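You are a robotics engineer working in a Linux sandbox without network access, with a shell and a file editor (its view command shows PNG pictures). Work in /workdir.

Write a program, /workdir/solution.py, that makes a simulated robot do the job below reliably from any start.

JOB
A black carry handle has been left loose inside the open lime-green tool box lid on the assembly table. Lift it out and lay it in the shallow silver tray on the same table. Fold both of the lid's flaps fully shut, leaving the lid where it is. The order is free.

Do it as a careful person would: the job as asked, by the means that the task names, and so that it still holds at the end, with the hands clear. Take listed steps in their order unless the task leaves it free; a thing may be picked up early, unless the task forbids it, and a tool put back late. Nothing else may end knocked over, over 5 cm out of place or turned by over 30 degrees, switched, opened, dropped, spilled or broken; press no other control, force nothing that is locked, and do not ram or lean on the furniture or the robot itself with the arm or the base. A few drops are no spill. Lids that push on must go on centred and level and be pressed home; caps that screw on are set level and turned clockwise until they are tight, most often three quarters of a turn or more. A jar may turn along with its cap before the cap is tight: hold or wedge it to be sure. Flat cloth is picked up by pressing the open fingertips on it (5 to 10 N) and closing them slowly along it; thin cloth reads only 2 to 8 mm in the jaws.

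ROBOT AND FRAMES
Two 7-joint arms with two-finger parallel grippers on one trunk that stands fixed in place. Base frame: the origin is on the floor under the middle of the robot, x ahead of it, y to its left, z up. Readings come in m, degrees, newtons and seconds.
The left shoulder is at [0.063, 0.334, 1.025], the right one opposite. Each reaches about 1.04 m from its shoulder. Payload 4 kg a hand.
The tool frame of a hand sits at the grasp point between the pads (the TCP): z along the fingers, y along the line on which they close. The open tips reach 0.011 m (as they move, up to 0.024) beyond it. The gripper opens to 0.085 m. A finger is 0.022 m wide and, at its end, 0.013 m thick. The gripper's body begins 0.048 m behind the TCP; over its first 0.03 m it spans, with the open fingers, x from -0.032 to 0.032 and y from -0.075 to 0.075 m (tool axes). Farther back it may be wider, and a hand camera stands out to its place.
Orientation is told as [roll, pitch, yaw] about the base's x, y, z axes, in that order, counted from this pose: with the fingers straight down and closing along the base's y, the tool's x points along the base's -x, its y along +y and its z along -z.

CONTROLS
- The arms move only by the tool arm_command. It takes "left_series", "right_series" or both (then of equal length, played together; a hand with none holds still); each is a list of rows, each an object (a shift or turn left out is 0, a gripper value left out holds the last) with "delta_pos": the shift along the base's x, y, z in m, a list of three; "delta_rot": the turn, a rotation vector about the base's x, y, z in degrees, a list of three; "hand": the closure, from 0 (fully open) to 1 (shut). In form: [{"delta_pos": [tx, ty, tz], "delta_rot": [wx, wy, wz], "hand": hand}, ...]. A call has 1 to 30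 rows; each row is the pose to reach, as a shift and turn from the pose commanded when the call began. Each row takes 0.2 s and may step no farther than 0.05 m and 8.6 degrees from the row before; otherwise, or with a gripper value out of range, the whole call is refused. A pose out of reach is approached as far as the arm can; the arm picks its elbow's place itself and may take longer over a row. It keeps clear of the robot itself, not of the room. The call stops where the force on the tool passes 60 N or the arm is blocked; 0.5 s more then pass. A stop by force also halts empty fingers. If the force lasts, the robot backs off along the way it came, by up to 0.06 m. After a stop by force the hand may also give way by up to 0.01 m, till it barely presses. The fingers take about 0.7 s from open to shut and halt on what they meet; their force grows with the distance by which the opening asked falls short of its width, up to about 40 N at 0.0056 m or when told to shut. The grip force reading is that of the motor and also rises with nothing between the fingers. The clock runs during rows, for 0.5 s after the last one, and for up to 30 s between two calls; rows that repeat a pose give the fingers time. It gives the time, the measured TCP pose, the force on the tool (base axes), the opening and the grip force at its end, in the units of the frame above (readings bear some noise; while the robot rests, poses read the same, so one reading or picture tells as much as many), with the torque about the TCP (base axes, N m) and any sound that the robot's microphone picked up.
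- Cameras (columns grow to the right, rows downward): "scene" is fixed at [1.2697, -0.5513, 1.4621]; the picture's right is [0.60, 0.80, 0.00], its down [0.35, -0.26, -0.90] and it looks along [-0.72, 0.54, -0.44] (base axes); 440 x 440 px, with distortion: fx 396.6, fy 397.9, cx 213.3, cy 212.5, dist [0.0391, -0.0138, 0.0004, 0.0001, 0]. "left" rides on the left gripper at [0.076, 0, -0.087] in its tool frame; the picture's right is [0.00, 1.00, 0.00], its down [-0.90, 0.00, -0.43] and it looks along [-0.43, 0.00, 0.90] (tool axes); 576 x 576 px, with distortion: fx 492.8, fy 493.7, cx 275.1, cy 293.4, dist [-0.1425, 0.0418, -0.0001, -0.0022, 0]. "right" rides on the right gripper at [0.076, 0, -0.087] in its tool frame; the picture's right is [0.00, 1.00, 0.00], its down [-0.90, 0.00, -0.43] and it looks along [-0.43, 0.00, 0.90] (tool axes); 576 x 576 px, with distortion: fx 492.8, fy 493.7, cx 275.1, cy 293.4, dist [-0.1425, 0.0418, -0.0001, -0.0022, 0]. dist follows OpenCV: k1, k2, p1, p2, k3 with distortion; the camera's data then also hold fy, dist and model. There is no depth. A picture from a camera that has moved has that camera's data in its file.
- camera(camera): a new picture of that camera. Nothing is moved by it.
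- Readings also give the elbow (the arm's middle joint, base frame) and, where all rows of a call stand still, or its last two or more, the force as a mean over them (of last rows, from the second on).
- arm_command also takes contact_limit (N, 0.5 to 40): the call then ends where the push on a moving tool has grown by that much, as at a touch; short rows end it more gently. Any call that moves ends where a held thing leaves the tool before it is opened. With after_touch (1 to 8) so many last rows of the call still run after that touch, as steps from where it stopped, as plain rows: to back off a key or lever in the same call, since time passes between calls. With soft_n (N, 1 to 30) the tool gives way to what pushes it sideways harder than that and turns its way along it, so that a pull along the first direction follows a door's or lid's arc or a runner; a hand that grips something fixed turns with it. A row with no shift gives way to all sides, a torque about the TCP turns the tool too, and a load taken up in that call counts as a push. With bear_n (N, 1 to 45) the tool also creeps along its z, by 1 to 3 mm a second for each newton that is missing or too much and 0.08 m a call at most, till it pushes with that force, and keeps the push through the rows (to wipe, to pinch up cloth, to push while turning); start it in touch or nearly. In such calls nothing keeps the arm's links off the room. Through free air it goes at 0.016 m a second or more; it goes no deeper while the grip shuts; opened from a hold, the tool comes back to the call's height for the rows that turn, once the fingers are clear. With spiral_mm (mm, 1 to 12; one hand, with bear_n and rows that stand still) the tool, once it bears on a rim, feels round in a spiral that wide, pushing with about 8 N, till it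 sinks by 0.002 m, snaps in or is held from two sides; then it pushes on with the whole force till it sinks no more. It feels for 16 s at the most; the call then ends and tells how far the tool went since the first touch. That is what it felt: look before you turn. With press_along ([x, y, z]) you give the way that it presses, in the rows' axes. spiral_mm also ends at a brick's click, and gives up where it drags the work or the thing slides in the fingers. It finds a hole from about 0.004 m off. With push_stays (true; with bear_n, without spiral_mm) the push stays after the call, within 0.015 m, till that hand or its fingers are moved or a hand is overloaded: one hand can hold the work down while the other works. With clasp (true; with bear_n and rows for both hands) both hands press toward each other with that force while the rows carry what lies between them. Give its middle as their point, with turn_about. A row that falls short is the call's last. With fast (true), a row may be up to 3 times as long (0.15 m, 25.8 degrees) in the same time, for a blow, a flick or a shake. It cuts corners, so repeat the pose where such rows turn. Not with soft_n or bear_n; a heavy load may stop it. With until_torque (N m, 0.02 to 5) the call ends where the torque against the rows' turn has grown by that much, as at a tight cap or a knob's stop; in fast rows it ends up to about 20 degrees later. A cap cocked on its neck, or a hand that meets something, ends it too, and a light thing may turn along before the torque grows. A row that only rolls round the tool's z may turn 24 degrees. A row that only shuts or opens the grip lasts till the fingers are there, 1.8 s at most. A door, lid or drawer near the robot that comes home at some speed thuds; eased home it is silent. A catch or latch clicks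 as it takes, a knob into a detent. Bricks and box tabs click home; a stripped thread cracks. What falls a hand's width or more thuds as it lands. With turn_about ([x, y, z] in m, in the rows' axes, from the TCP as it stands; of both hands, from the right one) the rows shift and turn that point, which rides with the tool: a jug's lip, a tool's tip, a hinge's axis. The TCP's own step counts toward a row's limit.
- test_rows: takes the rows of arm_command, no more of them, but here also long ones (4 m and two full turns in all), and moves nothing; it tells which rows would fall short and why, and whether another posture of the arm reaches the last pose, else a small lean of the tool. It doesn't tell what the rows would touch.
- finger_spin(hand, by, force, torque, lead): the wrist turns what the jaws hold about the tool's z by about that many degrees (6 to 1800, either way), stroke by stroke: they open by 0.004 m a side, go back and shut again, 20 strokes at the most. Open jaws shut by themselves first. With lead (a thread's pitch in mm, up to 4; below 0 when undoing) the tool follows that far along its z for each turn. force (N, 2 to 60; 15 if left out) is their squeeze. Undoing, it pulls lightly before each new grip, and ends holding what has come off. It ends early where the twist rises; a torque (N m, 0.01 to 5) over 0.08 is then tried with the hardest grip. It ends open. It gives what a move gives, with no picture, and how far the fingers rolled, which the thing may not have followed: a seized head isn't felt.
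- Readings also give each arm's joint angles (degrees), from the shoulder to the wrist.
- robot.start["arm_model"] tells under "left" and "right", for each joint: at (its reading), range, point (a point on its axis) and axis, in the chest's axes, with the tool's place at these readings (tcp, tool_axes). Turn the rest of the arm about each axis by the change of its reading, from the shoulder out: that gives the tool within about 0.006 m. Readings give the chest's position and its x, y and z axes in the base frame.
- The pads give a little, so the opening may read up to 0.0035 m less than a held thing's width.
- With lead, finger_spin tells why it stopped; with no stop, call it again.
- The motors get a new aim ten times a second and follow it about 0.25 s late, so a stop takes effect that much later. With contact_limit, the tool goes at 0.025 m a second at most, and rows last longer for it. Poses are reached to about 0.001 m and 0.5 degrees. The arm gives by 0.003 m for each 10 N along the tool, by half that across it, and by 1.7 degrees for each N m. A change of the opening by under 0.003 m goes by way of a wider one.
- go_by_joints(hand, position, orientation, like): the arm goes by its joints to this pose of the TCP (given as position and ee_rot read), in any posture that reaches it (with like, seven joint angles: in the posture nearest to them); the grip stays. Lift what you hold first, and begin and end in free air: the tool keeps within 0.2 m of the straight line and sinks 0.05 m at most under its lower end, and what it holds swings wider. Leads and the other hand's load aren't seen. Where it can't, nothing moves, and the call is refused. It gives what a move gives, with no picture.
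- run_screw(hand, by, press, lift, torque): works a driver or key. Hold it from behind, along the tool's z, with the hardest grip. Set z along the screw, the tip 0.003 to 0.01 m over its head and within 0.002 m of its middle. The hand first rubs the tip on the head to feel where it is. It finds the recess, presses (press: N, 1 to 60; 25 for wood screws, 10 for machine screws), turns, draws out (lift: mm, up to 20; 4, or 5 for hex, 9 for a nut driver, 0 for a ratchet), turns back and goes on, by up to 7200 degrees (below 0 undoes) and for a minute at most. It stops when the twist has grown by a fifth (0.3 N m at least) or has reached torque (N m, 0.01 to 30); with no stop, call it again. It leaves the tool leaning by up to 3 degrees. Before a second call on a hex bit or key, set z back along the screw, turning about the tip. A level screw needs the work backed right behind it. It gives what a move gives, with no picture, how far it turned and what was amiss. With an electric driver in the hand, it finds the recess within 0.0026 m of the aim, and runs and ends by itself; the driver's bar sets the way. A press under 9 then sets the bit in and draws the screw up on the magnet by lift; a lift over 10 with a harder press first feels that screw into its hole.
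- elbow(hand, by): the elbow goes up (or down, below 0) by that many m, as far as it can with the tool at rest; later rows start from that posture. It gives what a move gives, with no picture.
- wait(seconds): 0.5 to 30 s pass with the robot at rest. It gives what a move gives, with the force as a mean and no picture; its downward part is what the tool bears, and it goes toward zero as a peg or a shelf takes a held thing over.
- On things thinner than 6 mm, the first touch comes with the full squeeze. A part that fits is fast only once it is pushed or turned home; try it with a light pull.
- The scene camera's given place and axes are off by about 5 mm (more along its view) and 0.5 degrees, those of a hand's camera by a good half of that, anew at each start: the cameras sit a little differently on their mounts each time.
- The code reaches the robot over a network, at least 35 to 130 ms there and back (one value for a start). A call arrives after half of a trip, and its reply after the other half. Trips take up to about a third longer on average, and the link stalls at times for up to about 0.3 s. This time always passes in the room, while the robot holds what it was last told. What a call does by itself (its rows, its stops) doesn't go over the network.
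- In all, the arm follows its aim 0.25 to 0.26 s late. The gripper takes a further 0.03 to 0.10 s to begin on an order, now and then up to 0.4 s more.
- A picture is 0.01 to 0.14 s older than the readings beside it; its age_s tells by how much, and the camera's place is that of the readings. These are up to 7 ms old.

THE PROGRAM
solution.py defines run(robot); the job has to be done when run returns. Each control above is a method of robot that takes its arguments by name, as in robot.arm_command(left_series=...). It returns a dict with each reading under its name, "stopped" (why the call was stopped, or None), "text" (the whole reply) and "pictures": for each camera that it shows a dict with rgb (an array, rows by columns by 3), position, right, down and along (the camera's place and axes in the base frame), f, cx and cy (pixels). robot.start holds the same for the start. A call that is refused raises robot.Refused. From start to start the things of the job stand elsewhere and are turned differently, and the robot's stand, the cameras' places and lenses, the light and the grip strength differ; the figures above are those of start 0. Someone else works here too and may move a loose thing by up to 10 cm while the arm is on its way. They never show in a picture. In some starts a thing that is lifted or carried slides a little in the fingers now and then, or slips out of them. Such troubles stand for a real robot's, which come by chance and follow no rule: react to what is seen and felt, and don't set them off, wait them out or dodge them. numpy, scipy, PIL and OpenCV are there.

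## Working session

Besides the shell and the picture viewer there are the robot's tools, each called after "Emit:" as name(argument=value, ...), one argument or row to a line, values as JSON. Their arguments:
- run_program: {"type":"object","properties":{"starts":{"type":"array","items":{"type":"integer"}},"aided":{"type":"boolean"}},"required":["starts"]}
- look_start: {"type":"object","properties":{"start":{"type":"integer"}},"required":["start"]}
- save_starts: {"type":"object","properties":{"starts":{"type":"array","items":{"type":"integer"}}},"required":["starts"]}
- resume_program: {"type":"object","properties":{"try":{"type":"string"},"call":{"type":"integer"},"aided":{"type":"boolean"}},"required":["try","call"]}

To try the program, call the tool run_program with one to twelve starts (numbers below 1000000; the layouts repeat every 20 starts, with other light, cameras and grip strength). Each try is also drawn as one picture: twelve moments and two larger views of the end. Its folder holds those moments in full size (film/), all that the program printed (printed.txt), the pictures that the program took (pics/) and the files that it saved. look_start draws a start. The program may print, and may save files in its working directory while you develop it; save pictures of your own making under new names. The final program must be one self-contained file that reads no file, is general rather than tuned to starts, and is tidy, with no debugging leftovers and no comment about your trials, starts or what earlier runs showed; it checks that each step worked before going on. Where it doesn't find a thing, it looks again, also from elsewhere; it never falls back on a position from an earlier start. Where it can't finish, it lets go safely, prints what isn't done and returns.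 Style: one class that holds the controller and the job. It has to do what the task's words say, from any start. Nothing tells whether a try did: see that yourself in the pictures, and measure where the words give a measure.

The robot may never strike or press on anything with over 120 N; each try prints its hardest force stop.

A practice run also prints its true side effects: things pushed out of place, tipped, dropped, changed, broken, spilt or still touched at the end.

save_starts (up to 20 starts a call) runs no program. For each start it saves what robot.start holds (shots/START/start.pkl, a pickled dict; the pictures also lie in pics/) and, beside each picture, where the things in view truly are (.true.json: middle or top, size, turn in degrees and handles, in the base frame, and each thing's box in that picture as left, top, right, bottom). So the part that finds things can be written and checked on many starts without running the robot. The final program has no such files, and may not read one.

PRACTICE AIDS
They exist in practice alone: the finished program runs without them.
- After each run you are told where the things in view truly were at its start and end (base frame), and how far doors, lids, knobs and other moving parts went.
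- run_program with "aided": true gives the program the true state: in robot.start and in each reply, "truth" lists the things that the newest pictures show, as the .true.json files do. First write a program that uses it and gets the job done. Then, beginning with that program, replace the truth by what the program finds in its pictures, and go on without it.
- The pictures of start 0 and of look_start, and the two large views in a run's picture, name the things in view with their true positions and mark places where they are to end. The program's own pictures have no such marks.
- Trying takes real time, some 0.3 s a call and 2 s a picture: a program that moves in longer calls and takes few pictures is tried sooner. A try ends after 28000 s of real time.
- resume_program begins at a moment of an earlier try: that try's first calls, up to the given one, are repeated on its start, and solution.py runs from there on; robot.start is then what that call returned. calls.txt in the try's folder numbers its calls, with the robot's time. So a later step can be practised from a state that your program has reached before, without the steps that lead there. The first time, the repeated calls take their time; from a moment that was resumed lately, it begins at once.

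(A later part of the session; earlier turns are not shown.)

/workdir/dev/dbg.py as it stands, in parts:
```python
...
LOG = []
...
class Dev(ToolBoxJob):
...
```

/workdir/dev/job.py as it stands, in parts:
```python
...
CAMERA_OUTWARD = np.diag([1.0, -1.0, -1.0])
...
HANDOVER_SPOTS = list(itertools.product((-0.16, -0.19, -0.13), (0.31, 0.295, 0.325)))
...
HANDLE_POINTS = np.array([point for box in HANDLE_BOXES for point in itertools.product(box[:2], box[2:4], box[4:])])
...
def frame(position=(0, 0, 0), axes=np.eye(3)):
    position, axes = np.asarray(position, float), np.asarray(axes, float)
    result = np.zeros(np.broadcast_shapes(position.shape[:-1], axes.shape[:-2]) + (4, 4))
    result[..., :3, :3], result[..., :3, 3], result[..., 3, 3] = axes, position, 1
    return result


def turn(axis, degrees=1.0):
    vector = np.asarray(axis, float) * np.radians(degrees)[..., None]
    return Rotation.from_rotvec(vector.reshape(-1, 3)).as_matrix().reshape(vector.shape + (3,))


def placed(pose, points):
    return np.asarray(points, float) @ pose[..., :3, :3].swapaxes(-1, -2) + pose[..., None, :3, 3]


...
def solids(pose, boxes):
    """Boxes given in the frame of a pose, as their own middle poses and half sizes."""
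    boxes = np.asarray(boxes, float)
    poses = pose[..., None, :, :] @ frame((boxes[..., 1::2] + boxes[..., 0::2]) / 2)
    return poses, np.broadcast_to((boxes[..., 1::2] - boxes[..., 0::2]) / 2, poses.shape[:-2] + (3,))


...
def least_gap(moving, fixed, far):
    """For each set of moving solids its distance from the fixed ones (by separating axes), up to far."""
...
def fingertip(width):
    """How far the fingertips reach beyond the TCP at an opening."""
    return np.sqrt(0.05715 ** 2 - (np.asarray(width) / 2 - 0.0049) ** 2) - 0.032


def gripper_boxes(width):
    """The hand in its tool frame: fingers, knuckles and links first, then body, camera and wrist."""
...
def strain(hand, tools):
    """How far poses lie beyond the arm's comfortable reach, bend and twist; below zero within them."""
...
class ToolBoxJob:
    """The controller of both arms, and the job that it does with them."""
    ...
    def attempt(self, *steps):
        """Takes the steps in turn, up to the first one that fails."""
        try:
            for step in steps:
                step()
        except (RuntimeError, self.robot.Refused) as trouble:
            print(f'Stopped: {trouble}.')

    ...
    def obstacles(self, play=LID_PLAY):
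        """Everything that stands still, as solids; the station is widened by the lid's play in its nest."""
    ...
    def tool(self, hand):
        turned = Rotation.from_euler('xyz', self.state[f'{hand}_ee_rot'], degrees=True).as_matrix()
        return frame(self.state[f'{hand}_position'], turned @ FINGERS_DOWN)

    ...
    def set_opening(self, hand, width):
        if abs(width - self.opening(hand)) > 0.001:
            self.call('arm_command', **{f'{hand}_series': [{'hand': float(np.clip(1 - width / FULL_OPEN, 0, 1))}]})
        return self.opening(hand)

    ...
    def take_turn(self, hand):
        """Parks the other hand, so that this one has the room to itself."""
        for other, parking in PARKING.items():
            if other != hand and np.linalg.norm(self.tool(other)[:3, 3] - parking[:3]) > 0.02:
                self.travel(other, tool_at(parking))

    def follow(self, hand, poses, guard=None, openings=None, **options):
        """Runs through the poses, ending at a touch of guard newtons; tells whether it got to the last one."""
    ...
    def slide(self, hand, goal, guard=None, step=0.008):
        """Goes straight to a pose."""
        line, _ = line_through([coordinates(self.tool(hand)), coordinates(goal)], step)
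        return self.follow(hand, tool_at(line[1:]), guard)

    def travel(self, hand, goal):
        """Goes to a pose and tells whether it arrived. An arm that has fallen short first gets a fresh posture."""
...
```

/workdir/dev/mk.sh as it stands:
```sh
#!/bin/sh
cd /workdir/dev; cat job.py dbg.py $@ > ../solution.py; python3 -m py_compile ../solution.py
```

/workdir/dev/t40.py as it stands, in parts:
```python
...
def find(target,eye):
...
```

Emit:
run_program(
  starts=[184,185,186,187],
  aided=true,
)

```text
start 184: the program crashed; ended at 131 s after 53 calls; force stops 0; side effects: none; picture: runs/069_start184/film.png
truly, at the start (base frame, m): carry handle middle [0.69, -0.155, 0.97], turned -90.0 degrees; left flap of lid number one middle [0.753, -0.105, 1.03], turned to 91.0 degrees (shut 0.0, open 98.0); right flap of lid number one middle [0.753, -0.353, 1.03], turned to 88.0 degrees (shut 0.0, open 98.0); left closing rod middle [0.598, -0.068, 0.981], turned to -0.0 degrees (shut 0.0, open 80.0); right closing rod middle [0.598, -0.393, 0.981], turned to -0.0 degrees (shut 0.0, open 80.0)
truly, at the end (base frame, m): carry handle middle [0.592, 0.037, 0.871], turned -90.0 degrees; left flap of lid number one middle [0.753, -0.105, 1.03], turned to 91.0 degrees (shut 0.0, open 98.0); right flap of lid number one middle [0.753, -0.353, 1.03], turned to 88.0 degrees (shut 0.0, open 98.0); right press ram middle [0.728, 0.264, 0.948], slid to 0.0 (shut 0.0, open 0.05); left closing rod middle [0.598, -0.068, 0.981], turned to -0.0 degrees (shut 0.0, open 80.0); right closing rod middle [0.598, -0.393, 0.981], turned to -0.0 degrees (shut 0.0, open 80.0); weighing tray middle [0.593, 0.41, 0.858], turned -158.0 degrees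; tool box lid number one middle [0.752, -0.229, 0.967], turned -90.0 degrees
truly, parts that move: left flap of lid number one turns from 0 (shut) to 98 (open) degrees: 91 at the start, 91 to 91 on the way, 91 at the end; right flap of lid number one turns from 0 (shut) to 98 (open) degrees: 88 at the start, 88 to 88 on the way, 88 at the end; left closing rod turns from 0 (shut) to 80 (open) degrees: -0 at the start, -0 to -0 on the way, -0 at the end; right closing rod turns from 0 (shut) to 80 (open) degrees: -0 at the start, -0 to -0 on the way, -0 at the end; left press ram slides from 0 (shut) to 50 (open) mm: 0 at the start, 0 to 0 on the way, 0 at the end; right press ram slides from 0 (shut) to 50 (open) mm: 0 at the start, 0 to 0 on the way, 0 at the end
Traceback (most recent call last):
  File "solution.py", line 1389, in run
    job.run()
    ~~~~~~~^^
  File "solution.py", line 1460, in run_
    self.attempt(self.get_ready, self.find_station, self.find_tray, self.move_handle)
    ~~~~~~~~~~~~^^^^^^^^^^^^^^^^^^^^^^^^^^^^^^^^^^^^^^^^^^^^^^^^^^^^^^^^^^^^^^^^^^^^^
  File "solution.py", line 442, in attempt
    step()
    ~~~~^^
  File "solution.py", line 462, in move_handle
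    before, handle = handle, self.find_handle(expected)
                             ~~~~~~~~~~~~~~~~^^^^^^^^^^
  File "solution.py", line 1449, in find_handle
    push(self, s[0, 3] + r.uniform(-0.012, 0.012), y - 0.018, goal, 0.8615)
    ~~~~^^^^^^^^^^^^^^^^^^^^^^^^^^^^^^^^^^^^^^^^^^^^^^^^^^^^^^^^^^^^^^^^^^^
  File "solution.py", line 1434, in push
    self.travel('left', frame(0.06 * Z) @ poses[0]); self.slide('left', poses[0], guard=6)
                                          ~~~~~^^^
IndexError: list index out of range

start 185: the program crashed; ended at 315 s after 119 calls; force stops 0; side effects: none; picture: runs/069_start185/film.png
truly, at the start (base frame, m): carry handle middle [0.69, -0.205, 0.97], turned -90.0 degrees; weighing tray top [0.672, 0.452, 0.854], turned -159.0 degrees; left flap of lid number one middle [0.753, -0.155, 1.03], turned to 91.0 degrees (shut 0.0, open 98.0); right flap of lid number one middle [0.753, -0.403, 1.03], turned to 88.0 degrees (shut 0.0, open 98.0); right closing rod middle [0.598, -0.443, 0.981], turned to -0.0 degrees (shut 0.0, open 80.0); left closing rod middle [0.598, -0.118, 0.981], turned to -0.0 degrees (shut 0.0, open 80.0)
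truly, at the end (base frame, m): carry handle middle [0.591, -0.014, 0.871], turned -90.0 degrees; weighing tray top [0.672, 0.452, 0.854], turned -159.0 degrees; left flap of lid number one middle [0.753, -0.155, 1.03], turned to 91.1 degrees (shut 0.0, open 98.0); right flap of lid number one middle [0.753, -0.403, 1.03], turned to 87.9 degrees (shut 0.0, open 98.0); right press ram middle [0.728, 0.214, 0.948], slid to 0.0 (shut 0.0, open 0.05); left closing rod middle [0.598, -0.118, 0.981], turned to -0.0 degrees (shut 0.0, open 80.0); right closing rod middle [0.598, -0.443, 0.981], turned to -0.0 degrees (shut 0.0, open 80.0); tool box lid number one middle [0.752, -0.279, 0.967], turned -90.0 degrees; weighing tray middle [0.672, 0.452, 0.858], turned -159.0 degrees
truly, parts that move: left flap of lid number one turns from 0 (shut) to 98 (open) degrees: 91 at the start, 91 to 91.1 on the way, 91.1 at the end; right flap of lid number one turns from 0 (shut) to 98 (open) degrees: 88 at the start, 87.9 to 88 on the way, 87.9 at the end; right closing rod turns from 0 (shut) to 80 (open) degrees: -0 at the start, -0 to -0 on the way, -0 at the end; left closing rod turns from 0 (shut) to 80 (open) degrees: -0 at the start, -0 to -0 on the way, -0 at the end; left press ram slides from 0 (shut) to 50 (open) mm: 0 at the start, 0 to 0 on the way, 0 at the end; right press ram slides from 0 (shut) to 50 (open) mm: 0 at the start, 0 to 0 on the way, 0 at the end
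Traceback (most recent call last):
  File "solution.py", line 1389, in run
    job.run()
    ~~~~~~~^^
  File "solution.py", line 1460, in run_
    self.attempt(self.get_ready, self.find_station, self.find_tray, self.move_handle)
    ~~~~~~~~~~~~^^^^^^^^^^^^^^^^^^^^^^^^^^^^^^^^^^^^^^^^^^^^^^^^^^^^^^^^^^^^^^^^^^^^^
  File "solution.py", line 442, in attempt
    step()
    ~~~~^^
  File "solution.py", line 462, in move_handle
    before, handle = handle, self.find_handle(expected)
                             ~~~~~~~~~~~~~~~~^^^^^^^^^^
  File "solution.py", line 1449, in find_handle
    push(self, s[0, 3] + r.uniform(-0.012, 0.012), y - 0.018, goal, 0.8615)
    ~~~~^^^^^^^^^^^^^^^^^^^^^^^^^^^^^^^^^^^^^^^^^^^^^^^^^^^^^^^^^^^^^^^^^^^
  File "solution.py", line 1434, in push
    self.travel('left', frame(0.06 * Z) @ poses[0]); self.slide('left', poses[0], guard=6)
                                          ~~~~~^^^
IndexError: list index out of range

start 186: the program crashed; ended at 477 s after 151 calls; force stops 0; side effects: none; picture: runs/069_start186/film.png
truly, at the start (base frame, m): carry handle middle [0.69, -0.205, 0.97], turned -90.0 degrees; left flap of lid number one middle [0.753, -0.155, 1.03], turned to 91.0 degrees (shut 0.0, open 98.0); right flap of lid number one middle [0.753, -0.403, 1.03], turned to 88.0 degrees (shut 0.0, open 98.0); left closing rod middle [0.598, -0.118, 0.981], turned to -0.0 degrees (shut 0.0, open 80.0); right closing rod middle [0.598, -0.443, 0.981], turned to -0.0 degrees (shut 0.0, open 80.0); right press ram middle [0.728, 0.214, 0.948], slid to 0.0 (shut 0.0, open 0.05)
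truly, at the end (base frame, m): carry handle middle [0.561, 0.035, 0.864], turned -93.0 degrees; left flap of lid number one middle [0.753, -0.201, 0.986], turned to -0.0 degrees (shut 0.0, open 98.0); right flap of lid number one middle [0.753, -0.36, 0.986], turned to -0.0 degrees (shut 0.0, open 98.0); left closing rod middle [0.598, -0.118, 0.981], turned to -0.0 degrees (shut 0.0, open 80.0); tool box lid number one middle [0.752, -0.28, 0.967], turned -90.0 degrees; right closing rod middle [0.598, -0.443, 0.981], turned to -0.0 degrees (shut 0.0, open 80.0); right press ram middle [0.728, 0.214, 0.948], slid to 0.0 (shut 0.0, open 0.05)
truly, parts that move: left flap of lid number one turns from 0 (shut) to 98 (open) degrees: 91 at the start, -0 to 91 on the way, -0 at the end; right flap of lid number one turns from 0 (shut) to 98 (open) degrees: 88 at the start, -0 to 88.2 on the way, -0 at the end; left closing rod turns from 0 (shut) to 80 (open) degrees: -0 at the start, -0 to -0 on the way, -0 at the end; right closing rod turns from 0 (shut) to 80 (open) degrees: -0 at the start, -0 to -0 on the way, -0 at the end; right press ram slides from 0 (shut) to 50 (open) mm: 0 at the start, 0 to 0 on the way, 0 at the end; left press ram slides from 0 (shut) to 50 (open) mm: 0 at the start, 0 to 0 on the way, 0 at the end
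Traceback (most recent call last):
  File "solution.py", line 1389, in run
    job.run()
    ~~~~~~~^^
  File "solution.py", line 1460, in run_
    self.attempt(self.get_ready, self.find_station, self.find_tray, self.move_handle)
    ~~~~~~~~~~~~^^^^^^^^^^^^^^^^^^^^^^^^^^^^^^^^^^^^^^^^^^^^^^^^^^^^^^^^^^^^^^^^^^^^^
  File "solution.py", line 442, in attempt
    step()
    ~~~~^^
  File "solution.py", line 462, in move_handle
    before, handle = handle, self.find_handle(expected)
                             ~~~~~~~~~~~~~~~~^^^^^^^^^^
  File "solution.py", line 1449, in find_handle
    push(self, s[0, 3] + r.uniform(-0.012, 0.012), y - 0.018, goal, 0.8615)
    ~~~~^^^^^^^^^^^^^^^^^^^^^^^^^^^^^^^^^^^^^^^^^^^^^^^^^^^^^^^^^^^^^^^^^^^
  File "solution.py", line 1434, in push
    self.travel('left', frame(0.06 * Z) @ poses[0]); self.slide('left', poses[0], guard=6)
                                          ~~~~~^^^
IndexError: list index out of range

start 187: the program crashed; ended at 132 s after 54 calls; force stops 0; side effects: none; picture: runs/069_start187/film.png
truly, at the start (base frame, m): carry handle middle [0.64, -0.255, 0.97], turned -90.0 degrees; weighing tray top [0.615, 0.489, 0.854], turned -116.0 degrees; left flap of lid number one middle [0.703, -0.205, 1.03], turned to 91.0 degrees (shut 0.0, open 98.0); right flap of lid number one middle [0.703, -0.453, 1.03], turned to 88.0 degrees (shut 0.0, open 98.0); left closing rod middle [0.548, -0.168, 0.981], turned to -0.0 degrees (shut 0.0, open 80.0); right closing rod middle [0.548, -0.493, 0.981], turned to -0.0 degrees (shut 0.0, open 80.0); tool box lid number one middle [0.702, -0.329, 0.967], turned -90.0 degrees; right press ram middle [0.678, 0.164, 0.948], slid to 0.0 (shut 0.0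, open 0.05)
truly, at the end (base frame, m): carry handle middle [0.542, -0.067, 0.871], turned -91.0 degrees; weighing tray top [0.615, 0.489, 0.854], turned -116.0 degrees; left flap of lid number one middle [0.703, -0.205, 1.03], turned to 91.0 degrees (shut 0.0, open 98.0); right flap of lid number one middle [0.703, -0.453, 1.03], turned to 88.0 degrees (shut 0.0, open 98.0); left closing rod middle [0.548, -0.168, 0.981], turned to -0.0 degrees (shut 0.0, open 80.0); right press ram middle [0.678, 0.164, 0.948], slid to 0.0 (shut 0.0, open 0.05); right closing rod middle [0.548, -0.493, 0.981], turned to -0.0 degrees (shut 0.0, open 80.0); tool box lid number one middle [0.702, -0.329, 0.967], turned -90.0 degrees
truly, parts that move: left flap of lid number one turns from 0 (shut) to 98 (open) degrees: 91 at the start, 91 to 91 on the way, 91 at the end; right flap of lid number one turns from 0 (shut) to 98 (open) degrees: 88 at the start, 88 to 88 on the way, 88 at the end; left closing rod turns from 0 (shut) to 80 (open) degrees: -0 at the start, -0 to -0 on the way, -0 at the end; right closing rod turns from 0 (shut) to 80 (open) degrees: -0 at the start, -0 to -0 on the way, -0 at the end; right press ram slides from 0 (shut) to 50 (open) mm: 0 at the start, 0 to 0 on the way, 0 at the end; left press ram slides from 0 (shut) to 50 (open) mm: 0 at the start, 0 to 0 on the way, 0 at the end
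Traceback (most recent call last):
  File "solution.py", line 1389, in run
    job.run()
    ~~~~~~~^^
  File "solution.py", line 1460, in run_
    self.attempt(self.get_ready, self.find_station, self.find_tray, self.move_handle)
    ~~~~~~~~~~~~^^^^^^^^^^^^^^^^^^^^^^^^^^^^^^^^^^^^^^^^^^^^^^^^^^^^^^^^^^^^^^^^^^^^^
  File "solution.py", line 442, in attempt
    step()
    ~~~~^^
  File "solution.py", line 462, in move_handle
    before, handle = handle, self.find_handle(expected)
                             ~~~~~~~~~~~~~~~~^^^^^^^^^^
  File "solution.py", line 1449, in find_handle
    push(self, s[0, 3] + r.uniform(-0.012, 0.012), y - 0.018, goal, 0.8615)
    ~~~~^^^^^^^^^^^^^^^^^^^^^^^^^^^^^^^^^^^^^^^^^^^^^^^^^^^^^^^^^^^^^^^^^^^
  File "solution.py", line 1434, in push
    self.travel('left', frame(0.06 * Z) @ poses[0]); self.slide('left', poses[0], guard=6)
                                          ~~~~~^^^
IndexError: list index out of range
```

```bash
cd /workdir; for s in 185 186; do grep "drag\|tow\|TUCK\|find_handle\|DROP\|pick\|held thing\|plan_transfer" runs/069_start$s/log.txt | sed 's/, /,/g' | cut -c1-170; echo; done
```

```text
#21 v7 find_handle -> P[-0.061,0.0748,0.9703,0.2,0.1,0.0] q=0.80 TRUE [-0.0599,0.0751,0.97] yaw -90.0 tilt 0 [7s]
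#21 v7 plan_transfer -> {hand=right grasp=T[-0.061,0.07,0.992,0,0,20] opening=0.038 width=0.029 grip_cost=6.711 place=T[-0.16,0.306,0.892,0,0,20] to_tray=False cost=21.71
#24 v8 pick -> False  [0s]
#33 v12 find_handle -> P[-0.0529,0.1044,0.9703,0.1,0.0,1.3] q=0.80 TRUE [-0.0519,0.1041,0.97] yaw -89.0 tilt 0 [7s]
#33 v12 plan_transfer -> None  [3s]
#33 v12 tow -> False  [3s]
  dragplan n=17 T[-0.053,0.1,1.017,-89,0,15] T[-0.034,0.099,1.017,-89,0,15] T[-0.079,0.073,1.017,-89,0,15]
  dragged True from T[-0.053,0.1,1.017,-89,0,15] to T[-0.079,0.073,1.017,-89,0,15] F=[1.5,0.0,5.1]
#43 v13 drag -> True  [3s]
#52 v17 find_handle -> P[-0.0822,0.0763,0.97,-0.0,0.1,0.9] q=0.84 TRUE [-0.0809,0.0761,0.97] yaw -89.0 tilt 0 [7s]
#52 v17 plan_transfer -> {hand=right grasp=T[-0.082,0.072,0.991,1,0,20] opening=0.038 width=0.029 grip_cost=7.172 place=T[-0.16,0.306,0.892,0,0,20] to_tray=False cost=22.
#59 v19 pick -> True  [1s]
   #62 t=157.3 right stop=the held thing left th [] T[-0.108,0.129,1.18,1,-22,20] F=[-0.2,3.2,-0.6]
#71 v23 find_handle -> P[-0.065,0.1012,0.9703,0.0,0.1,-0.8] q=0.80 TRUE [-0.0639,0.1011,0.97] yaw -91.0 tilt 0 [7s]
#71 v23 plan_transfer -> None  [3s]
#71 v23 tow -> False  [3s]
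  dragplan n=11 T[-0.065,0.101,1.017,-91,0,15] T[-0.045,0.098,1.017,-91,0,15] T[-0.065,0.077,1.017,-91,0,15]
  dragged True from T[-0.065,0.101,1.017,-91,0,15] to T[-0.063,0.077,1.017,-91,0,15] F=[2.4,0.3,6.0]
#80 v24 drag -> True  [3s]
#89 v28 find_handle -> P[-0.0645,0.0764,0.97,0.0,0.0,-1.0] q=0.77 TRUE [-0.0639,0.0761,0.97] yaw -91.0 tilt 0 [6s]
#89 v28 plan_transfer -> {hand=right grasp=T[-0.065,0.072,0.991,-1,0,20] opening=0.038 width=0.029 grip_cost=7.293 place=T[-0.16,0.306,0.892,0,0,20] to_tray=False cost=22
#94 v28 pick -> True  [0s]
#107 v31 find_handle -> P[-0.1588,0.3087,0.871,-0.1,0.1,0.0] q=0.81 TRUE [-0.1591,0.308,0.871] yaw -90.0 tilt 0 [7s]
TUCK push True to y=0.290 of 0.279
#118 v33 find_handle -> P[-0.1591,0.2667,0.8711,0.0,0.0,0.1] q=0.81 TRUE [-0.1591,0.266,0.871] yaw -90.0 tilt 0 [6s]

#21 v7 find_handle -> P[-0.0622,0.0752,0.9703,0.2,0.0,-0.0] q=0.78 TRUE [-0.0622,0.0751,0.97] yaw -90.0 tilt 0 [7s]
#21 v7 plan_transfer -> {hand=right grasp=T[-0.062,0.071,0.992,0,0,20] opening=0.038 width=0.029 grip_cost=6.822 place=T[-0.16,0.306,0.892,0,0,20] to_tray=False cost=21.8
#28 v9 pick -> True  [1s]
#41 v12 find_handle -> P[-0.1604,0.31,0.871,-0.2,-0.0,0.1] q=0.70 TRUE [-0.1601,0.3092,0.871] yaw -90.0 tilt 0 [7s]
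TUCK push False to y=0.288 of 0.280
#52 v14 find_handle -> P[-0.1221,0.3609,0.8711,-0.1,0.0,-0.3] q=0.70 TRUE [-0.1221,0.3602,0.871] yaw -90.0 tilt 0 [7s]
TUCK push True to y=0.449 of 0.449
DROP tucked
#66 v16 find_handle -> P[-0.1213,0.4513,0.8636,-90.1,0.0,6.0] q=0.69 TRUE [-0.122,0.4512,0.864] yaw 97.0 tilt 94 [7s]
#66 v16 plan_transfer -> None  [11s]
#106 v23 find_handle -> P[-0.1213,0.4516,0.8636,-90.2,0.0,6.0] q=0.67 TRUE [-0.122,0.4512,0.864] yaw 97.0 tilt 94 [6s]
#106 v23 plan_transfer -> None  [10s]
#106 v23 tow -> False  [7s]
  dragplan n=47 T[-0.039,0.434,0.9,-86,-22,52] T[-0.021,0.434,0.901,-86,-22,51] T[-0.109,0.355,0.903,-85,-23,37]
  dragged False from T[-0.039,0.434,0.904,-86,-22,52] to T[-0.039,0.423,0.888,-85,-22,50] F=[-0.7,-1.4,2.7]
#114 v24 drag -> True  [5s]
#124 v27 find_handle -> P[-0.1229,0.4325,0.8636,-90.2,0.0,23.3] q=0.62 TRUE [-0.1231,0.4322,0.864] yaw 114.0 tilt 94 [6s]
#124 v27 plan_transfer -> {hand=right grasp=T[-0.188,0.379,0.885,-93,8,30] opening=0.047 width=0.023 grip_cost=15.023 place=T[-0.109,0.297,0.906,67,4,14] to_tray=False co
#133 v29 pick -> True  [1s]
#150 v32 find_handle -> P[-0.1916,0.3154,0.8636,89.7,-0.0,-2.7] q=0.68 TRUE [-0.1911,0.3152,0.864] yaw -93.0 tilt 94 [6s]
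```

```bash
cd /workdir/dev; cat > tuck.py <<'E'

# pushes the handle under the near press (development only)
class Tuck: left = 2; rng = None
HANDOVER_SPOTS[:] = [(x, y + 0.02) for x, y in HANDOVER_SPOTS]
_find = Dev.find_handle
def push_poses(self, x, ys, z, yaw):
    axes = turn(X, np.arange(0, 56, 2.0)) @ turn(Z, yaw) @ CAMERA_OUTWARD
    poses, k = [], None
    for y in ys:
        tools = self.station @ frame((x, y, z), axes) @ frame(-(fingertip(0) - 0.004) * Z)
        gaps = least_gap(solids(tools, gripper_boxes(np.zeros(len(tools)))), tuple(a[1:] for a in self.obstacles()), 0.02)
        gaps = np.where(strain('left', tools) < 0, gaps, -1)
        score = gaps - 1e-5 * np.arange(len(gaps))
        lo = 0 if k is None else max(k - 2, 0)
        k = lo + int(np.argmax(score[lo:None if k is None else k + 3]))
        if gaps[k] < 0.002: break
        poses.append(tools[k])
    return poses
def push(self, x, y0, y1, z):
    for stage in range(2):
        ys = np.arange(y0, y1, 0.004)
        poses = max((push_poses(self, x, ys, z, yaw) for yaw in (-90, 0, 90)), key=len)
        if len(poses) < 4: return
        self.take_turn('left'); self.set_opening('left', 0)
        if not self.travel('left', frame(0.004 * Z) @ poses[0] @ frame(-0.04 * Z)): return
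        self.slide('left', poses[0], guard=6)
        ok = ToolBoxJob.follow(self, 'left', poses, 10)
        LOG.append(f'TUCK push {ok} to y={ys[len(poses) - 1]:.3f} of {y1:.3f}')
        self.slide('left', frame(0.004 * Z) @ self.tool('left') @ frame(-0.035 * Z), guard=10)
        if len(poses) == len(ys): return
        y0 = ys[len(poses) - 1] - 0.012
def find_handle(self, expected):
    if Tuck.rng is None: Tuck.rng = np.random.default_rng(int(abs(self.robot.start['pictures']['left']['f']) * 1000))
    r = Tuck.rng; h = _find(self, expected); s = np.linalg.inv(self.station) @ h
    if Tuck.left and np.linalg.norm(s[:2, 3] - (-0.16, 0.33)) < 0.05 and abs(s[0, 0]) > 0.95 and s[2, 3] < 0.88:
        Tuck.left -= 1
        if s[2, 2] > 0.9 and r.uniform() < 0.75:
            top = self.station @ frame((s[0, 3], s[1, 3] + 0.002, 0.892), turn(X, 10) @ CAMERA_OUTWARD) @ frame(-fingertip(0) * Z)
            self.set_opening('left', 0); self.travel('left', frame(0.02 * Z) @ top)
            self.slide('left', frame(-0.006 * Z) @ top, guard=4, step=0.002); now = self.tool('left')
            arc = [frame((0, -0.044 * (np.sin(np.radians(a - 14)) + 0.242), 0.044 * (np.cos(np.radians(a - 14)) - 0.97) - 0.0015)) @ now for a in range(0, 64, 4)]
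            ToolBoxJob.follow(self, 'left', arc, 15); self.slide('left', frame(0.04 * Z) @ self.tool('left'))
            h = _find(self, h[:3, 3]); s = np.linalg.inv(self.station) @ h
        y = placed(s, HANDLE_POINTS)[:, 1].min()
        push(self, s[0, 3] + r.uniform(-0.012, 0.012), y - 0.016, r.uniform(0.42, 0.455), 0.8615)
        LOG.append('DROP tucked')
        h = _find(self, placed(self.station, [(-0.16, 0.44, 0.87)])[0])
    return h
Dev.find_handle = find_handle
_place = ToolBoxJob.plan_place
def plan_place(self, hand, holds, hold_costs, widths, to_tray):
    if to_tray and Tuck.left: return None, None, np.inf
    return _place(self, hand, holds, hold_costs, widths, to_tray)
Dev.plan_place = plan_place
def run_(self):
    self.attempt(self.get_ready, self.find_station, self.find_tray, self.move_handle)
    LOG.append('RESULT %s tucks left %d' % ('FAIL' if 'handle' in self.undone else 'OK', Tuck.left))
Dev.run = run_
E
./mk.sh tuck.py; cat > ../tk <<'E'
#!/usr/bin/env python3
"""tk RUN: handle history in the tuck harness"""
import sys,glob,re
for f in sorted(glob.glob(f'/workdir/runs/{sys.argv[1]}_start*/log.txt')):
    out=[]
    for l in open(f):
        n=re.match(r'\s*#(\d+)',l); n=n.group(1) if n else ''
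        if l.startswith('DROP'): out.append('\n   '+l.split()[1].upper())
        elif 'held thing left' in l: out.append('SLIP')
        elif 'find_handle' in l:
            p=eval(re.search(r'P(\[[^\]]*\])',l).group(1)); q=re.search(r'q=(\S+)',l).group(1)
            out.append('(%.3f,%.3f,%.2f r%d y%d q%s)'%(*p[:3],round(p[3]),round(p[5]),q[1:]))
        elif 'pick ->' in l: out.append('pick' if 'True' in l else 'nopick#'+n)
        elif 'dragged' in l: out.append('full' if 'True' in l else 'CUT')
        elif 'drag -> True' in l: out.append('drag#'+n)
        elif 'tow -> True' in l: out.append('tow#'+n)
        elif 'confirm_handle -> None' in l: out.append('doubt')
        elif 'flap_is_shut' in l: out.append('flap' if 'True' in l else 'NOTSHUT#'+n)
        elif l.startswith('RESULT'): out.append(l.split()[1])
    s=' '.join(out); i=s.find('\n')
    print(f.split('_start')[1][:-8],s[i:] if i>0 else s, open(f[:-7]+'printed.txt').read().strip()[-80:])
E
chmod +x ../tk
```

```text
(no output)
```

Emit:
run_program(
  starts=[184,187,188,189],
  aided=true,
)

```text
start 184: the program ran to its end; ended at 643 s after 194 calls; force stops 0; side effects: none; picture: runs/070_start184/film.png
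truly, at the start (base frame, m): carry handle middle [0.69, -0.155, 0.97], turned -90.0 degrees; left flap of lid number one middle [0.753, -0.105, 1.03], turned to 91.0 degrees (shut 0.0, open 98.0); right flap of lid number one middle [0.753, -0.353, 1.03], turned to 88.0 degrees (shut 0.0, open 98.0); left closing rod middle [0.598, -0.068, 0.981], turned to -0.0 degrees (shut 0.0, open 80.0); right closing rod middle [0.598, -0.393, 0.981], turned to -0.0 degrees (shut 0.0, open 80.0)
truly, at the end (base frame, m): carry handle middle [0.596, 0.412, 0.868], turned -65.0 degrees; weighing tray top [0.593, 0.41, 0.854], turned -158.0 degrees; left flap of lid number one middle [0.753, -0.15, 0.986], turned to -0.0 degrees (shut 0.0, open 98.0); right flap of lid number one middle [0.753, -0.309, 0.986], turned to -0.0 degrees (shut 0.0, open 98.0); weighing tray middle [0.593, 0.41, 0.858], turned -158.0 degrees; right press ram middle [0.728, 0.264, 0.948], slid to 0.0 (shut 0.0, open 0.05); right closing rod middle [0.598, -0.393, 0.981], turned to -0.0 degrees (shut 0.0, open 80.0); left closing rod middle [0.598, -0.068, 0.981], turned to -0.0 degrees (shut 0.0, open 80.0); tool box lid number one middle [0.752, -0.229, 0.967], turned -90.0 degrees
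truly, parts that move: left flap of lid number one turns from 0 (shut) to 98 (open) degrees: 91 at the start, -0 to 91 on the way, -0 at the end; right flap of lid number one turns from 0 (shut) to 98 (open) degrees: 88 at the start, -0 to 88 on the way, -0 at the end; left closing rod turns from 0 (shut) to 80 (open) degrees: -0 at the start, -0 to -0 on the way, -0 at the end; right closing rod turns from 0 (shut) to 80 (open) degrees: -0 at the start, -0 to -0 on the way, -0 at the end; left press ram slides from 0 (shut) to 50 (open) mm: 0 at the start, 0 to 0 on the way, 0 at the end; right press ram slides from 0 (shut) to 50 (open) mm: 0 at the start, 0 to 0 on the way, 0 at the end

start 187: the program ran to its end; ended at 826 s after 260 calls; force stops 0; side effects: none; picture: runs/070_start187/film.png
truly, at the start (base frame, m): carry handle middle [0.64, -0.255, 0.97], turned -90.0 degrees; weighing tray top [0.615, 0.489, 0.854], turned -116.0 degrees; left flap of lid number one middle [0.703, -0.205, 1.03], turned to 91.0 degrees (shut 0.0, open 98.0); right flap of lid number one middle [0.703, -0.453, 1.03], turned to 88.0 degrees (shut 0.0, open 98.0); left closing rod middle [0.548, -0.168, 0.981], turned to -0.0 degrees (shut 0.0, open 80.0); right closing rod middle [0.548, -0.493, 0.981], turned to -0.0 degrees (shut 0.0, open 80.0); tool box lid number one middle [0.702, -0.329, 0.967], turned -90.0 degrees; right press ram middle [0.678, 0.164, 0.948], slid to 0.0 (shut 0.0, open 0.05)
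truly, at the end (base frame, m): carry handle middle [0.618, 0.489, 0.868], turned -26.0 degrees; weighing tray top [0.615, 0.489, 0.854], turned -116.0 degrees; left flap of lid number one middle [0.703, -0.251, 0.986], turned to -0.0 degrees (shut 0.0, open 98.0); right flap of lid number one middle [0.703, -0.41, 0.986], turned to -0.0 degrees (shut 0.0, open 98.0); weighing tray middle [0.615, 0.489, 0.858], turned -116.0 degrees; left press ram middle [0.695, 0.63, 0.95], slid to 0.0 (shut 0.0, open 0.05); right press ram middle [0.678, 0.164, 0.948], slid to 0.0 (shut 0.0, open 0.05); left closing rod middle [0.548, -0.168, 0.981], turned to -0.0 degrees (shut 0.0, open 80.0); right closing rod middle [0.548, -0.493, 0.981], turned to -0.0 degrees (shut 0.0, open 80.0); tool box lid number one middle [0.702, -0.329, 0.967], turned -90.0 degrees
truly, parts that move: left flap of lid number one turns from 0 (shut) to 98 (open) degrees: 91 at the start, -0 to 91 on the way, -0 at the end; right flap of lid number one turns from 0 (shut) to 98 (open) degrees: 88 at the start, -0 to 88 on the way, -0 at the end; left closing rod turns from 0 (shut) to 80 (open) degrees: -0 at the start, -0 to -0 on the way, -0 at the end; right closing rod turns from 0 (shut) to 80 (open) degrees: -0 at the start, -0 to -0 on the way, -0 at the end; right press ram slides from 0 (shut) to 50 (open) mm: 0 at the start, 0 to 0 on the way, 0 at the end; left press ram slides from 0 (shut) to 50 (open) mm: 0 at the start, 0 to 0 on the way, 0 at the end

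start 188: the program ran to its end; ended at 648 s after 205 calls; force stops 0; side effects: none; picture: runs/070_start188/film.png
truly, at the start (base frame, m): carry handle middle [0.69, -0.255, 0.97], turned -90.0 degrees; weighing tray top [0.562, 0.349, 0.854], turned 30.0 degrees; left flap of lid number one middle [0.753, -0.205, 1.03], turned to 91.0 degrees (shut 0.0, open 98.0); right flap of lid number one middle [0.753, -0.453, 1.03], turned to 88.0 degrees (shut 0.0, open 98.0); left closing rod middle [0.598, -0.168, 0.981], turned to -0.0 degrees (shut 0.0, open 80.0); right closing rod middle [0.598, -0.493, 0.981], turned to -0.0 degrees (shut 0.0, open 80.0)
truly, at the end (base frame, m): carry handle middle [0.562, 0.349, 0.868], turned 120.0 degrees; weighing tray top [0.562, 0.349, 0.854], turned 30.0 degrees; left flap of lid number one middle [0.753, -0.25, 0.986], turned to -0.0 degrees (shut 0.0, open 98.0); right flap of lid number one middle [0.753, -0.41, 0.986], turned to -0.0 degrees (shut 0.0, open 98.0); weighing tray middle [0.562, 0.349, 0.858], turned 30.0 degrees; left closing rod middle [0.598, -0.168, 0.981], turned to -0.0 degrees (shut 0.0, open 80.0); right press ram middle [0.728, 0.164, 0.948], slid to 0.0 (shut 0.0, open 0.05); right closing rod middle [0.598, -0.493, 0.981], turned to -0.0 degrees (shut 0.0, open 80.0); tool box lid number one middle [0.752, -0.329, 0.967], turned -90.0 degrees
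truly, parts that move: left flap of lid number one turns from 0 (shut) to 98 (open) degrees: 91 at the start, -0 to 91.2 on the way, -0 at the end; right flap of lid number one turns from 0 (shut) to 98 (open) degrees: 88 at the start, -0 to 88.2 on the way, -0 at the end; left closing rod turns from 0 (shut) to 80 (open) degrees: -0 at the start, -0 to -0 on the way, -0 at the end; right closing rod turns from 0 (shut) to 80 (open) degrees: -0 at the start, -0 to -0 on the way, -0 at the end; left press ram slides from 0 (shut) to 50 (open) mm: 0 at the start, 0 to 0 on the way, 0 at the end; right press ram slides from 0 (shut) to 50 (open) mm: 0 at the start, 0 to 0 on the way, 0 at the end

start 189: the program ran to its end; ended at 1167 s after 331 calls; force stops 0; side effects: none; picture: runs/070_start189/film.png
truly, at the start (base frame, m): carry handle middle [0.699, -0.255, 0.97], turned -90.0 degrees; weighing tray top [0.53, 0.512, 0.854], turned -100.0 degrees; left flap of lid number one middle [0.762, -0.205, 1.03], turned to 91.0 degrees (shut 0.0, open 98.0); right flap of lid number one middle [0.762, -0.453, 1.03], turned to 88.0 degrees (shut 0.0, open 98.0); left closing rod middle [0.598, -0.167, 0.981], turned to -0.0 degrees (shut 0.0, open 80.0); right closing rod middle [0.598, -0.493, 0.981], turned to -0.0 degrees (shut 0.0, open 80.0)
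truly, at the end (base frame, m): carry handle middle [0.53, 0.513, 0.868], turned 171.0 degrees; weighing tray top [0.53, 0.512, 0.854], turned -99.0 degrees; left flap of lid number one middle [0.762, -0.251, 0.986], turned to -0.0 degrees (shut 0.0, open 98.0); right flap of lid number one middle [0.762, -0.41, 0.986], turned to -0.0 degrees (shut 0.0, open 98.0); weighing tray middle [0.53, 0.512, 0.858], turned -99.0 degrees; left press ram middle [0.745, 0.63, 0.95], slid to 0.0 (shut 0.0, open 0.05); left closing rod middle [0.598, -0.167, 0.981], turned to -0.0 degrees (shut 0.0, open 80.0); right closing rod middle [0.598, -0.493, 0.981], turned to -0.0 degrees (shut 0.0, open 80.0); right press ram middle [0.728, 0.164, 0.948], slid to 0.0 (shut 0.0, open 0.05); tool box lid number one middle [0.761, -0.329, 0.967], turned -90.0 degrees
truly, parts that move: left flap of lid number one turns from 0 (shut) to 98 (open) degrees: 91 at the start, -0 to 91.1 on the way, -0 at the end; right flap of lid number one turns from 0 (shut) to 98 (open) degrees: 88 at the start, -0 to 88 on the way, -0 at the end; left closing rod turns from 0 (shut) to 80 (open) degrees: -0 at the start, -0 to -0 on the way, -0 at the end; right closing rod turns from 0 (shut) to 80 (open) degrees: -0 at the start, -0 to -0 on the way, -0 at the end; left press ram slides from 0 (shut) to 50 (open) mm: 0 at the start, 0 to 0 on the way, 0 at the end; right press ram slides from 0 (shut) to 50 (open) mm: 0 at the start, 0 to 0 on the way, 0 at the end
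```

```bash
cd /workdir; ./tk 070
```

```text
184 
   TUCKED (-0.159,0.451,0.86 r-90 y-2 q.75) flap flap (-0.159,0.450,0.86 r-90 y-1 q.76) full drag#107 (-0.157,0.382,0.86 r90 y173 q.73) pick (-0.158,0.327,0.86 r-90 y1 q.70) 
   TUCKED (-0.156,0.454,0.86 r90 y172 q.75) full drag#162 (-0.165,0.383,0.86 r90 y168 q.76) pick (-0.155,0.640,0.87 r90 y25 q.64) OK 
187 
   TUCKED (-0.090,0.442,0.87 r0 y151 q.70) flap flap (-0.090,0.442,0.87 r0 y151 q.57) pick (-0.160,0.357,0.86 r-90 y2 q.68) 
   TUCKED (-0.158,0.453,0.86 r90 y175 q.67) full drag#154 (-0.149,0.408,0.86 r90 y152 q.62) pick SLIP (-0.151,0.439,0.87 r98 y147 q.59) pick (-0.192,0.347,0.86 r90 y-180 q.66) pick (-0.080,0.819,0.87 r90 y64 q.75) OK 
188 
   TUCKED (-0.129,0.426,0.86 r-90 y2 q.75) flap flap (-0.129,0.426,0.86 r-90 y2 q.71) full drag#135 (-0.123,0.322,0.86 r-90 y-1 q.61) 
   TUCKED (-0.124,0.405,0.86 r-90 y2 q.69) full drag#175 (-0.126,0.295,0.86 r-90 y-1 q.76) pick (-0.188,0.679,0.87 r-90 y30 q.59) OK 
189 
   TUCKED (-0.161,0.451,0.86 r-90 y0 q.70) flap flap (-0.161,0.450,0.86 r-90 y0 q.80) CUT drag#137 (-0.177,0.445,0.86 r-90 y7 q.71) CUT drag#160 (-0.193,0.430,0.86 r-90 y18 q.67) full drag#187 (-0.098,0.379,0.86 r-90 y15 q.67) pick (-0.159,0.316,0.86 r-90 y0 q.66) 
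   TUCKED (-0.153,0.451,0.86 r-90 y0 q.76) CUT drag#239 (-0.145,0.447,0.86 r-90 y12 q.73) full drag#260 (-0.139,0.408,0.86 r-90 y6 q.75) CUT drag#276 (-0.133,0.408,0.86 r-90 y11 q.72) pick (-0.194,0.339,0.86 r90 y-4 q.80) pick (-0.229,0.843,0.87 r-90 y81 q.67) OK 
```

```bash
cd /workdir; grep "dragplan\|dragged\|TUCK\|find_handle" runs/070_start189/log.txt | sed 's/, /,/g; s/TRUE.*//' | cut -c1-150 | tail -n +2; echo; grep "TUCK\|find_handle" runs/070_start188/log.txt | sed 's/, /,/g; s/TRUE.*//' | cut -c1-150 | head -9;  grep "TUCK\|find_handle" runs/070_start184/log.txt | sed 's/, /,/g; s/TRUE.*//' | cut -c1-150 | head -5
```

```text
#33 v12 find_handle -> P[-0.0749,0.1039,0.9698,0.1,0.1,-1.5] q=0.81 
  dragplan n=17 T[-0.075,0.1,1.016,-91,0,15] T[-0.055,0.097,1.016,-91,0,15] T[-0.076,0.062,1.016,-91,0,15]
  dragged True from T[-0.075,0.1,1.017,-91,0,15] to T[-0.076,0.061,1.017,-91,-1,15] F=[1.2,0.7,4.3]
#52 v17 find_handle -> P[-0.0793,0.0655,0.9703,0.0,0.0,-1.7] q=0.76 
#74 v22 find_handle -> P[-0.16,0.3346,0.8711,-0.2,-0.0,-0.4] q=0.80 
TUCK push True to y=0.452 of 0.453
#87 v24 find_handle -> P[-0.1612,0.4512,0.8632,-90.1,-0.1,-0.4] q=0.70 
#127 v31 find_handle -> P[-0.1605,0.4503,0.8635,-90.1,0.0,-0.3] q=0.80 
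  dragplan n=31 T[-0.081,0.421,0.901,-90,-27,45] T[-0.061,0.419,0.902,-90,-27,44] T[-0.081,0.357,0.903,-90,-27,31]
  dragged False from T[-0.081,0.421,0.901,-90,-27,45] to T[-0.073,0.408,0.876,-90,-27,42] F=[-3.2,0.5,7.3]
#148 v35 find_handle -> P[-0.1772,0.4448,0.8635,-90.2,-0.0,6.6] q=0.71 
  dragplan n=31 T[-0.094,0.425,0.901,-85,-22,47] T[-0.074,0.426,0.902,-85,-22,47] T[-0.087,0.362,0.903,-84,-23,34]
  dragged False from T[-0.094,0.425,0.901,-85,-22,47] to T[-0.085,0.413,0.876,-84,-22,45] F=[-3.4,0.2,5.9]
#171 v39 find_handle -> P[-0.193,0.4301,0.8635,-90.2,0.0,17.9] q=0.67 
  dragplan n=47 T[-0.191,0.425,0.898,-79,15,54] T[-0.17,0.431,0.898,-79,15,53] T[-0.096,0.382,0.901,-76,11,37]
  dragged True from T[-0.191,0.425,0.898,-79,15,54] to T[-0.096,0.382,0.901,-76,11,37] F=[1.1,0.7,4.9]
#195 v43 find_handle -> P[-0.0982,0.3786,0.8634,-90.3,0.3,15.4] q=0.67 
#218 v48 find_handle -> P[-0.1586,0.3155,0.8634,-90.4,-0.1,-0.2] q=0.66 
TUCK push True to y=0.446 of 0.449
#229 v50 find_handle -> P[-0.1533,0.4509,0.8635,-90.1,-0.0,-0.5] q=0.76 
  dragplan n=31 T[-0.074,0.421,0.901,-90,-27,45] T[-0.094,0.419,0.902,-90,-27,44] T[-0.074,0.357,0.903,-91,-27,31]
  dragged False from T[-0.074,0.421,0.901,-90,-27,45] to T[-0.08,0.409,0.876,-90,-28,42] F=[2.1,0.9,3.5]
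#250 v54 find_handle -> P[-0.1451,0.4467,0.8635,-90.1,0.1,12.5] q=0.73 
  dragplan n=17 T[-0.147,0.443,0.901,7,-8,57] T[-0.147,0.441,0.901,7,-8,56] T[-0.14,0.413,0.903,10,-10,41]
  dragged True from T[-0.147,0.443,0.898,7,-8,57] to T[-0.14,0.414,0.902,10,-10,41] F=[-1.4,0.9,4.9]
#268 v58 find_handle -> P[-0.1394,0.4085,0.8635,-90.2,0.1,6.5] q=0.75 
  dragplan n=47 T[-0.064,0.4,0.903,7,-33,34] T[-0.044,0.399,0.903,7,-33,34] T[-0.052,0.294,0.903,7,-33,25]
  dragged False from T[-0.064,0.4,0.906,7,-33,34] to T[-0.054,0.385,0.895,7,-33,32] F=[-0.8,-0.2,5.8]
#285 v62 find_handle -> P[-0.1325,0.4085,0.8635,-90.3,0.1,10.9] q=0.72 
#308 v67 find_handle -> P[-0.1939,0.3388,0.8634,89.7,-0.1,-4.0] q=0.80 
#331 v72 find_handle -> P[-0.2291,0.8432,0.8674,-90.2,0.0,81.2] q=0.67 

#21 v7 find_handle -> P[-0.0613,0.0749,0.9702,0.1,-0.0,-0.2] q=0.78 
#40 v13 find_handle -> P[-0.0367,0.0572,0.9626,89.9,0.0,-179.5] q=0.85 
#61 v18 find_handle -> P[-0.1302,0.3164,0.8608,-99.9,1.0,-0.0] q=0.62 
TUCK push True to y=0.409 of 0.449
TUCK push True to y=0.417 of 0.449
#81 v20 find_handle -> P[-0.1287,0.426,0.8635,-90.2,0.0,1.9] q=0.75 
#121 v27 find_handle -> P[-0.1285,0.426,0.8635,-90.2,-0.1,2.0] q=0.71 
#143 v31 find_handle -> P[-0.123,0.3221,0.8634,-90.3,-0.2,-0.7] q=0.61 
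TUCK push True to y=0.388 of 0.426
#21 v7 find_handle -> P[-0.0624,0.075,0.9702,0.1,0.0,0.0] q=0.79 
#42 v12 find_handle -> P[-0.1589,0.3294,0.8711,-0.3,-0.0,0.6] q=0.78 
TUCK push True to y=0.451 of 0.453
#55 v14 find_handle -> P[-0.1588,0.4506,0.8635,-90.2,-0.0,-1.7] q=0.75 
#95 v21 find_handle -> P[-0.1588,0.4504,0.8635,-90.1,-0.0,-1.4] q=0.76 
```

```bash
cd /workdir; for s in 184 187 188; do grep "dragplan\|dragged" runs/070_start$s/log.txt | sed 's/, /,/g; s/TRUE.*//' | cut -c1-130; done; cd dev; sed -i 's/if s\[2, 2\] > 0.9 and r.uniform() < 0.75:/if s[2, 2] > 0.9:/; s/r.uniform(0.42, 0.455)/r.uniform(0.425, 0.452)/' tuck.py; ./mk.sh tuck.py
```

```text
  dragplan n=31 T[-0.079,0.426,0.899,-91,-10,50] T[-0.059,0.423,0.899,-91,-10,49] T[-0.08,0.362,0.902,-91,-10,35]
  dragged True from T[-0.079,0.426,0.902,-91,-10,50] to T[-0.079,0.364,0.902,-91,-10,35] F=[2.3,0.4,4.7]
  dragplan n=29 T[-0.08,0.42,0.899,-96,-15,49] T[-0.06,0.415,0.9,-96,-15,48] T[-0.089,0.357,0.902,-97,-14,34]
  dragged True from T[-0.08,0.42,0.903,-96,-15,49] to T[-0.089,0.357,0.902,-97,-14,34] F=[1.9,0.2,4.7]
  dragplan n=31 T[-0.08,0.424,0.899,-94,-13,49] T[-0.06,0.42,0.899,-94,-13,49] T[-0.086,0.36,0.902,-94,-12,34]
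  dragged True from T[-0.08,0.424,0.902,-94,-13,49] to T[-0.084,0.36,0.902,-95,-12,34] F=[1.1,-0.7,4.6]
  dragplan n=45 T[-0.054,0.409,0.903,2,-35,41] T[-0.034,0.408,0.903,2,-35,41] T[-0.05,0.305,0.903,2,-35,29]
  dragged True from T[-0.054,0.409,0.903,2,-35,41] to T[-0.051,0.304,0.902,2,-35,29] F=[-0.1,-0.8,4.3]
  dragplan n=47 T[-0.126,0.41,0.903,1,-17,40] T[-0.106,0.409,0.903,1,-17,40] T[-0.123,0.306,0.904,1,-17,28]
  dragged True from T[-0.126,0.41,0.901,1,-17,40] to T[-0.123,0.306,0.902,1,-17,28] F=[2.6,0.2,4.9]
```

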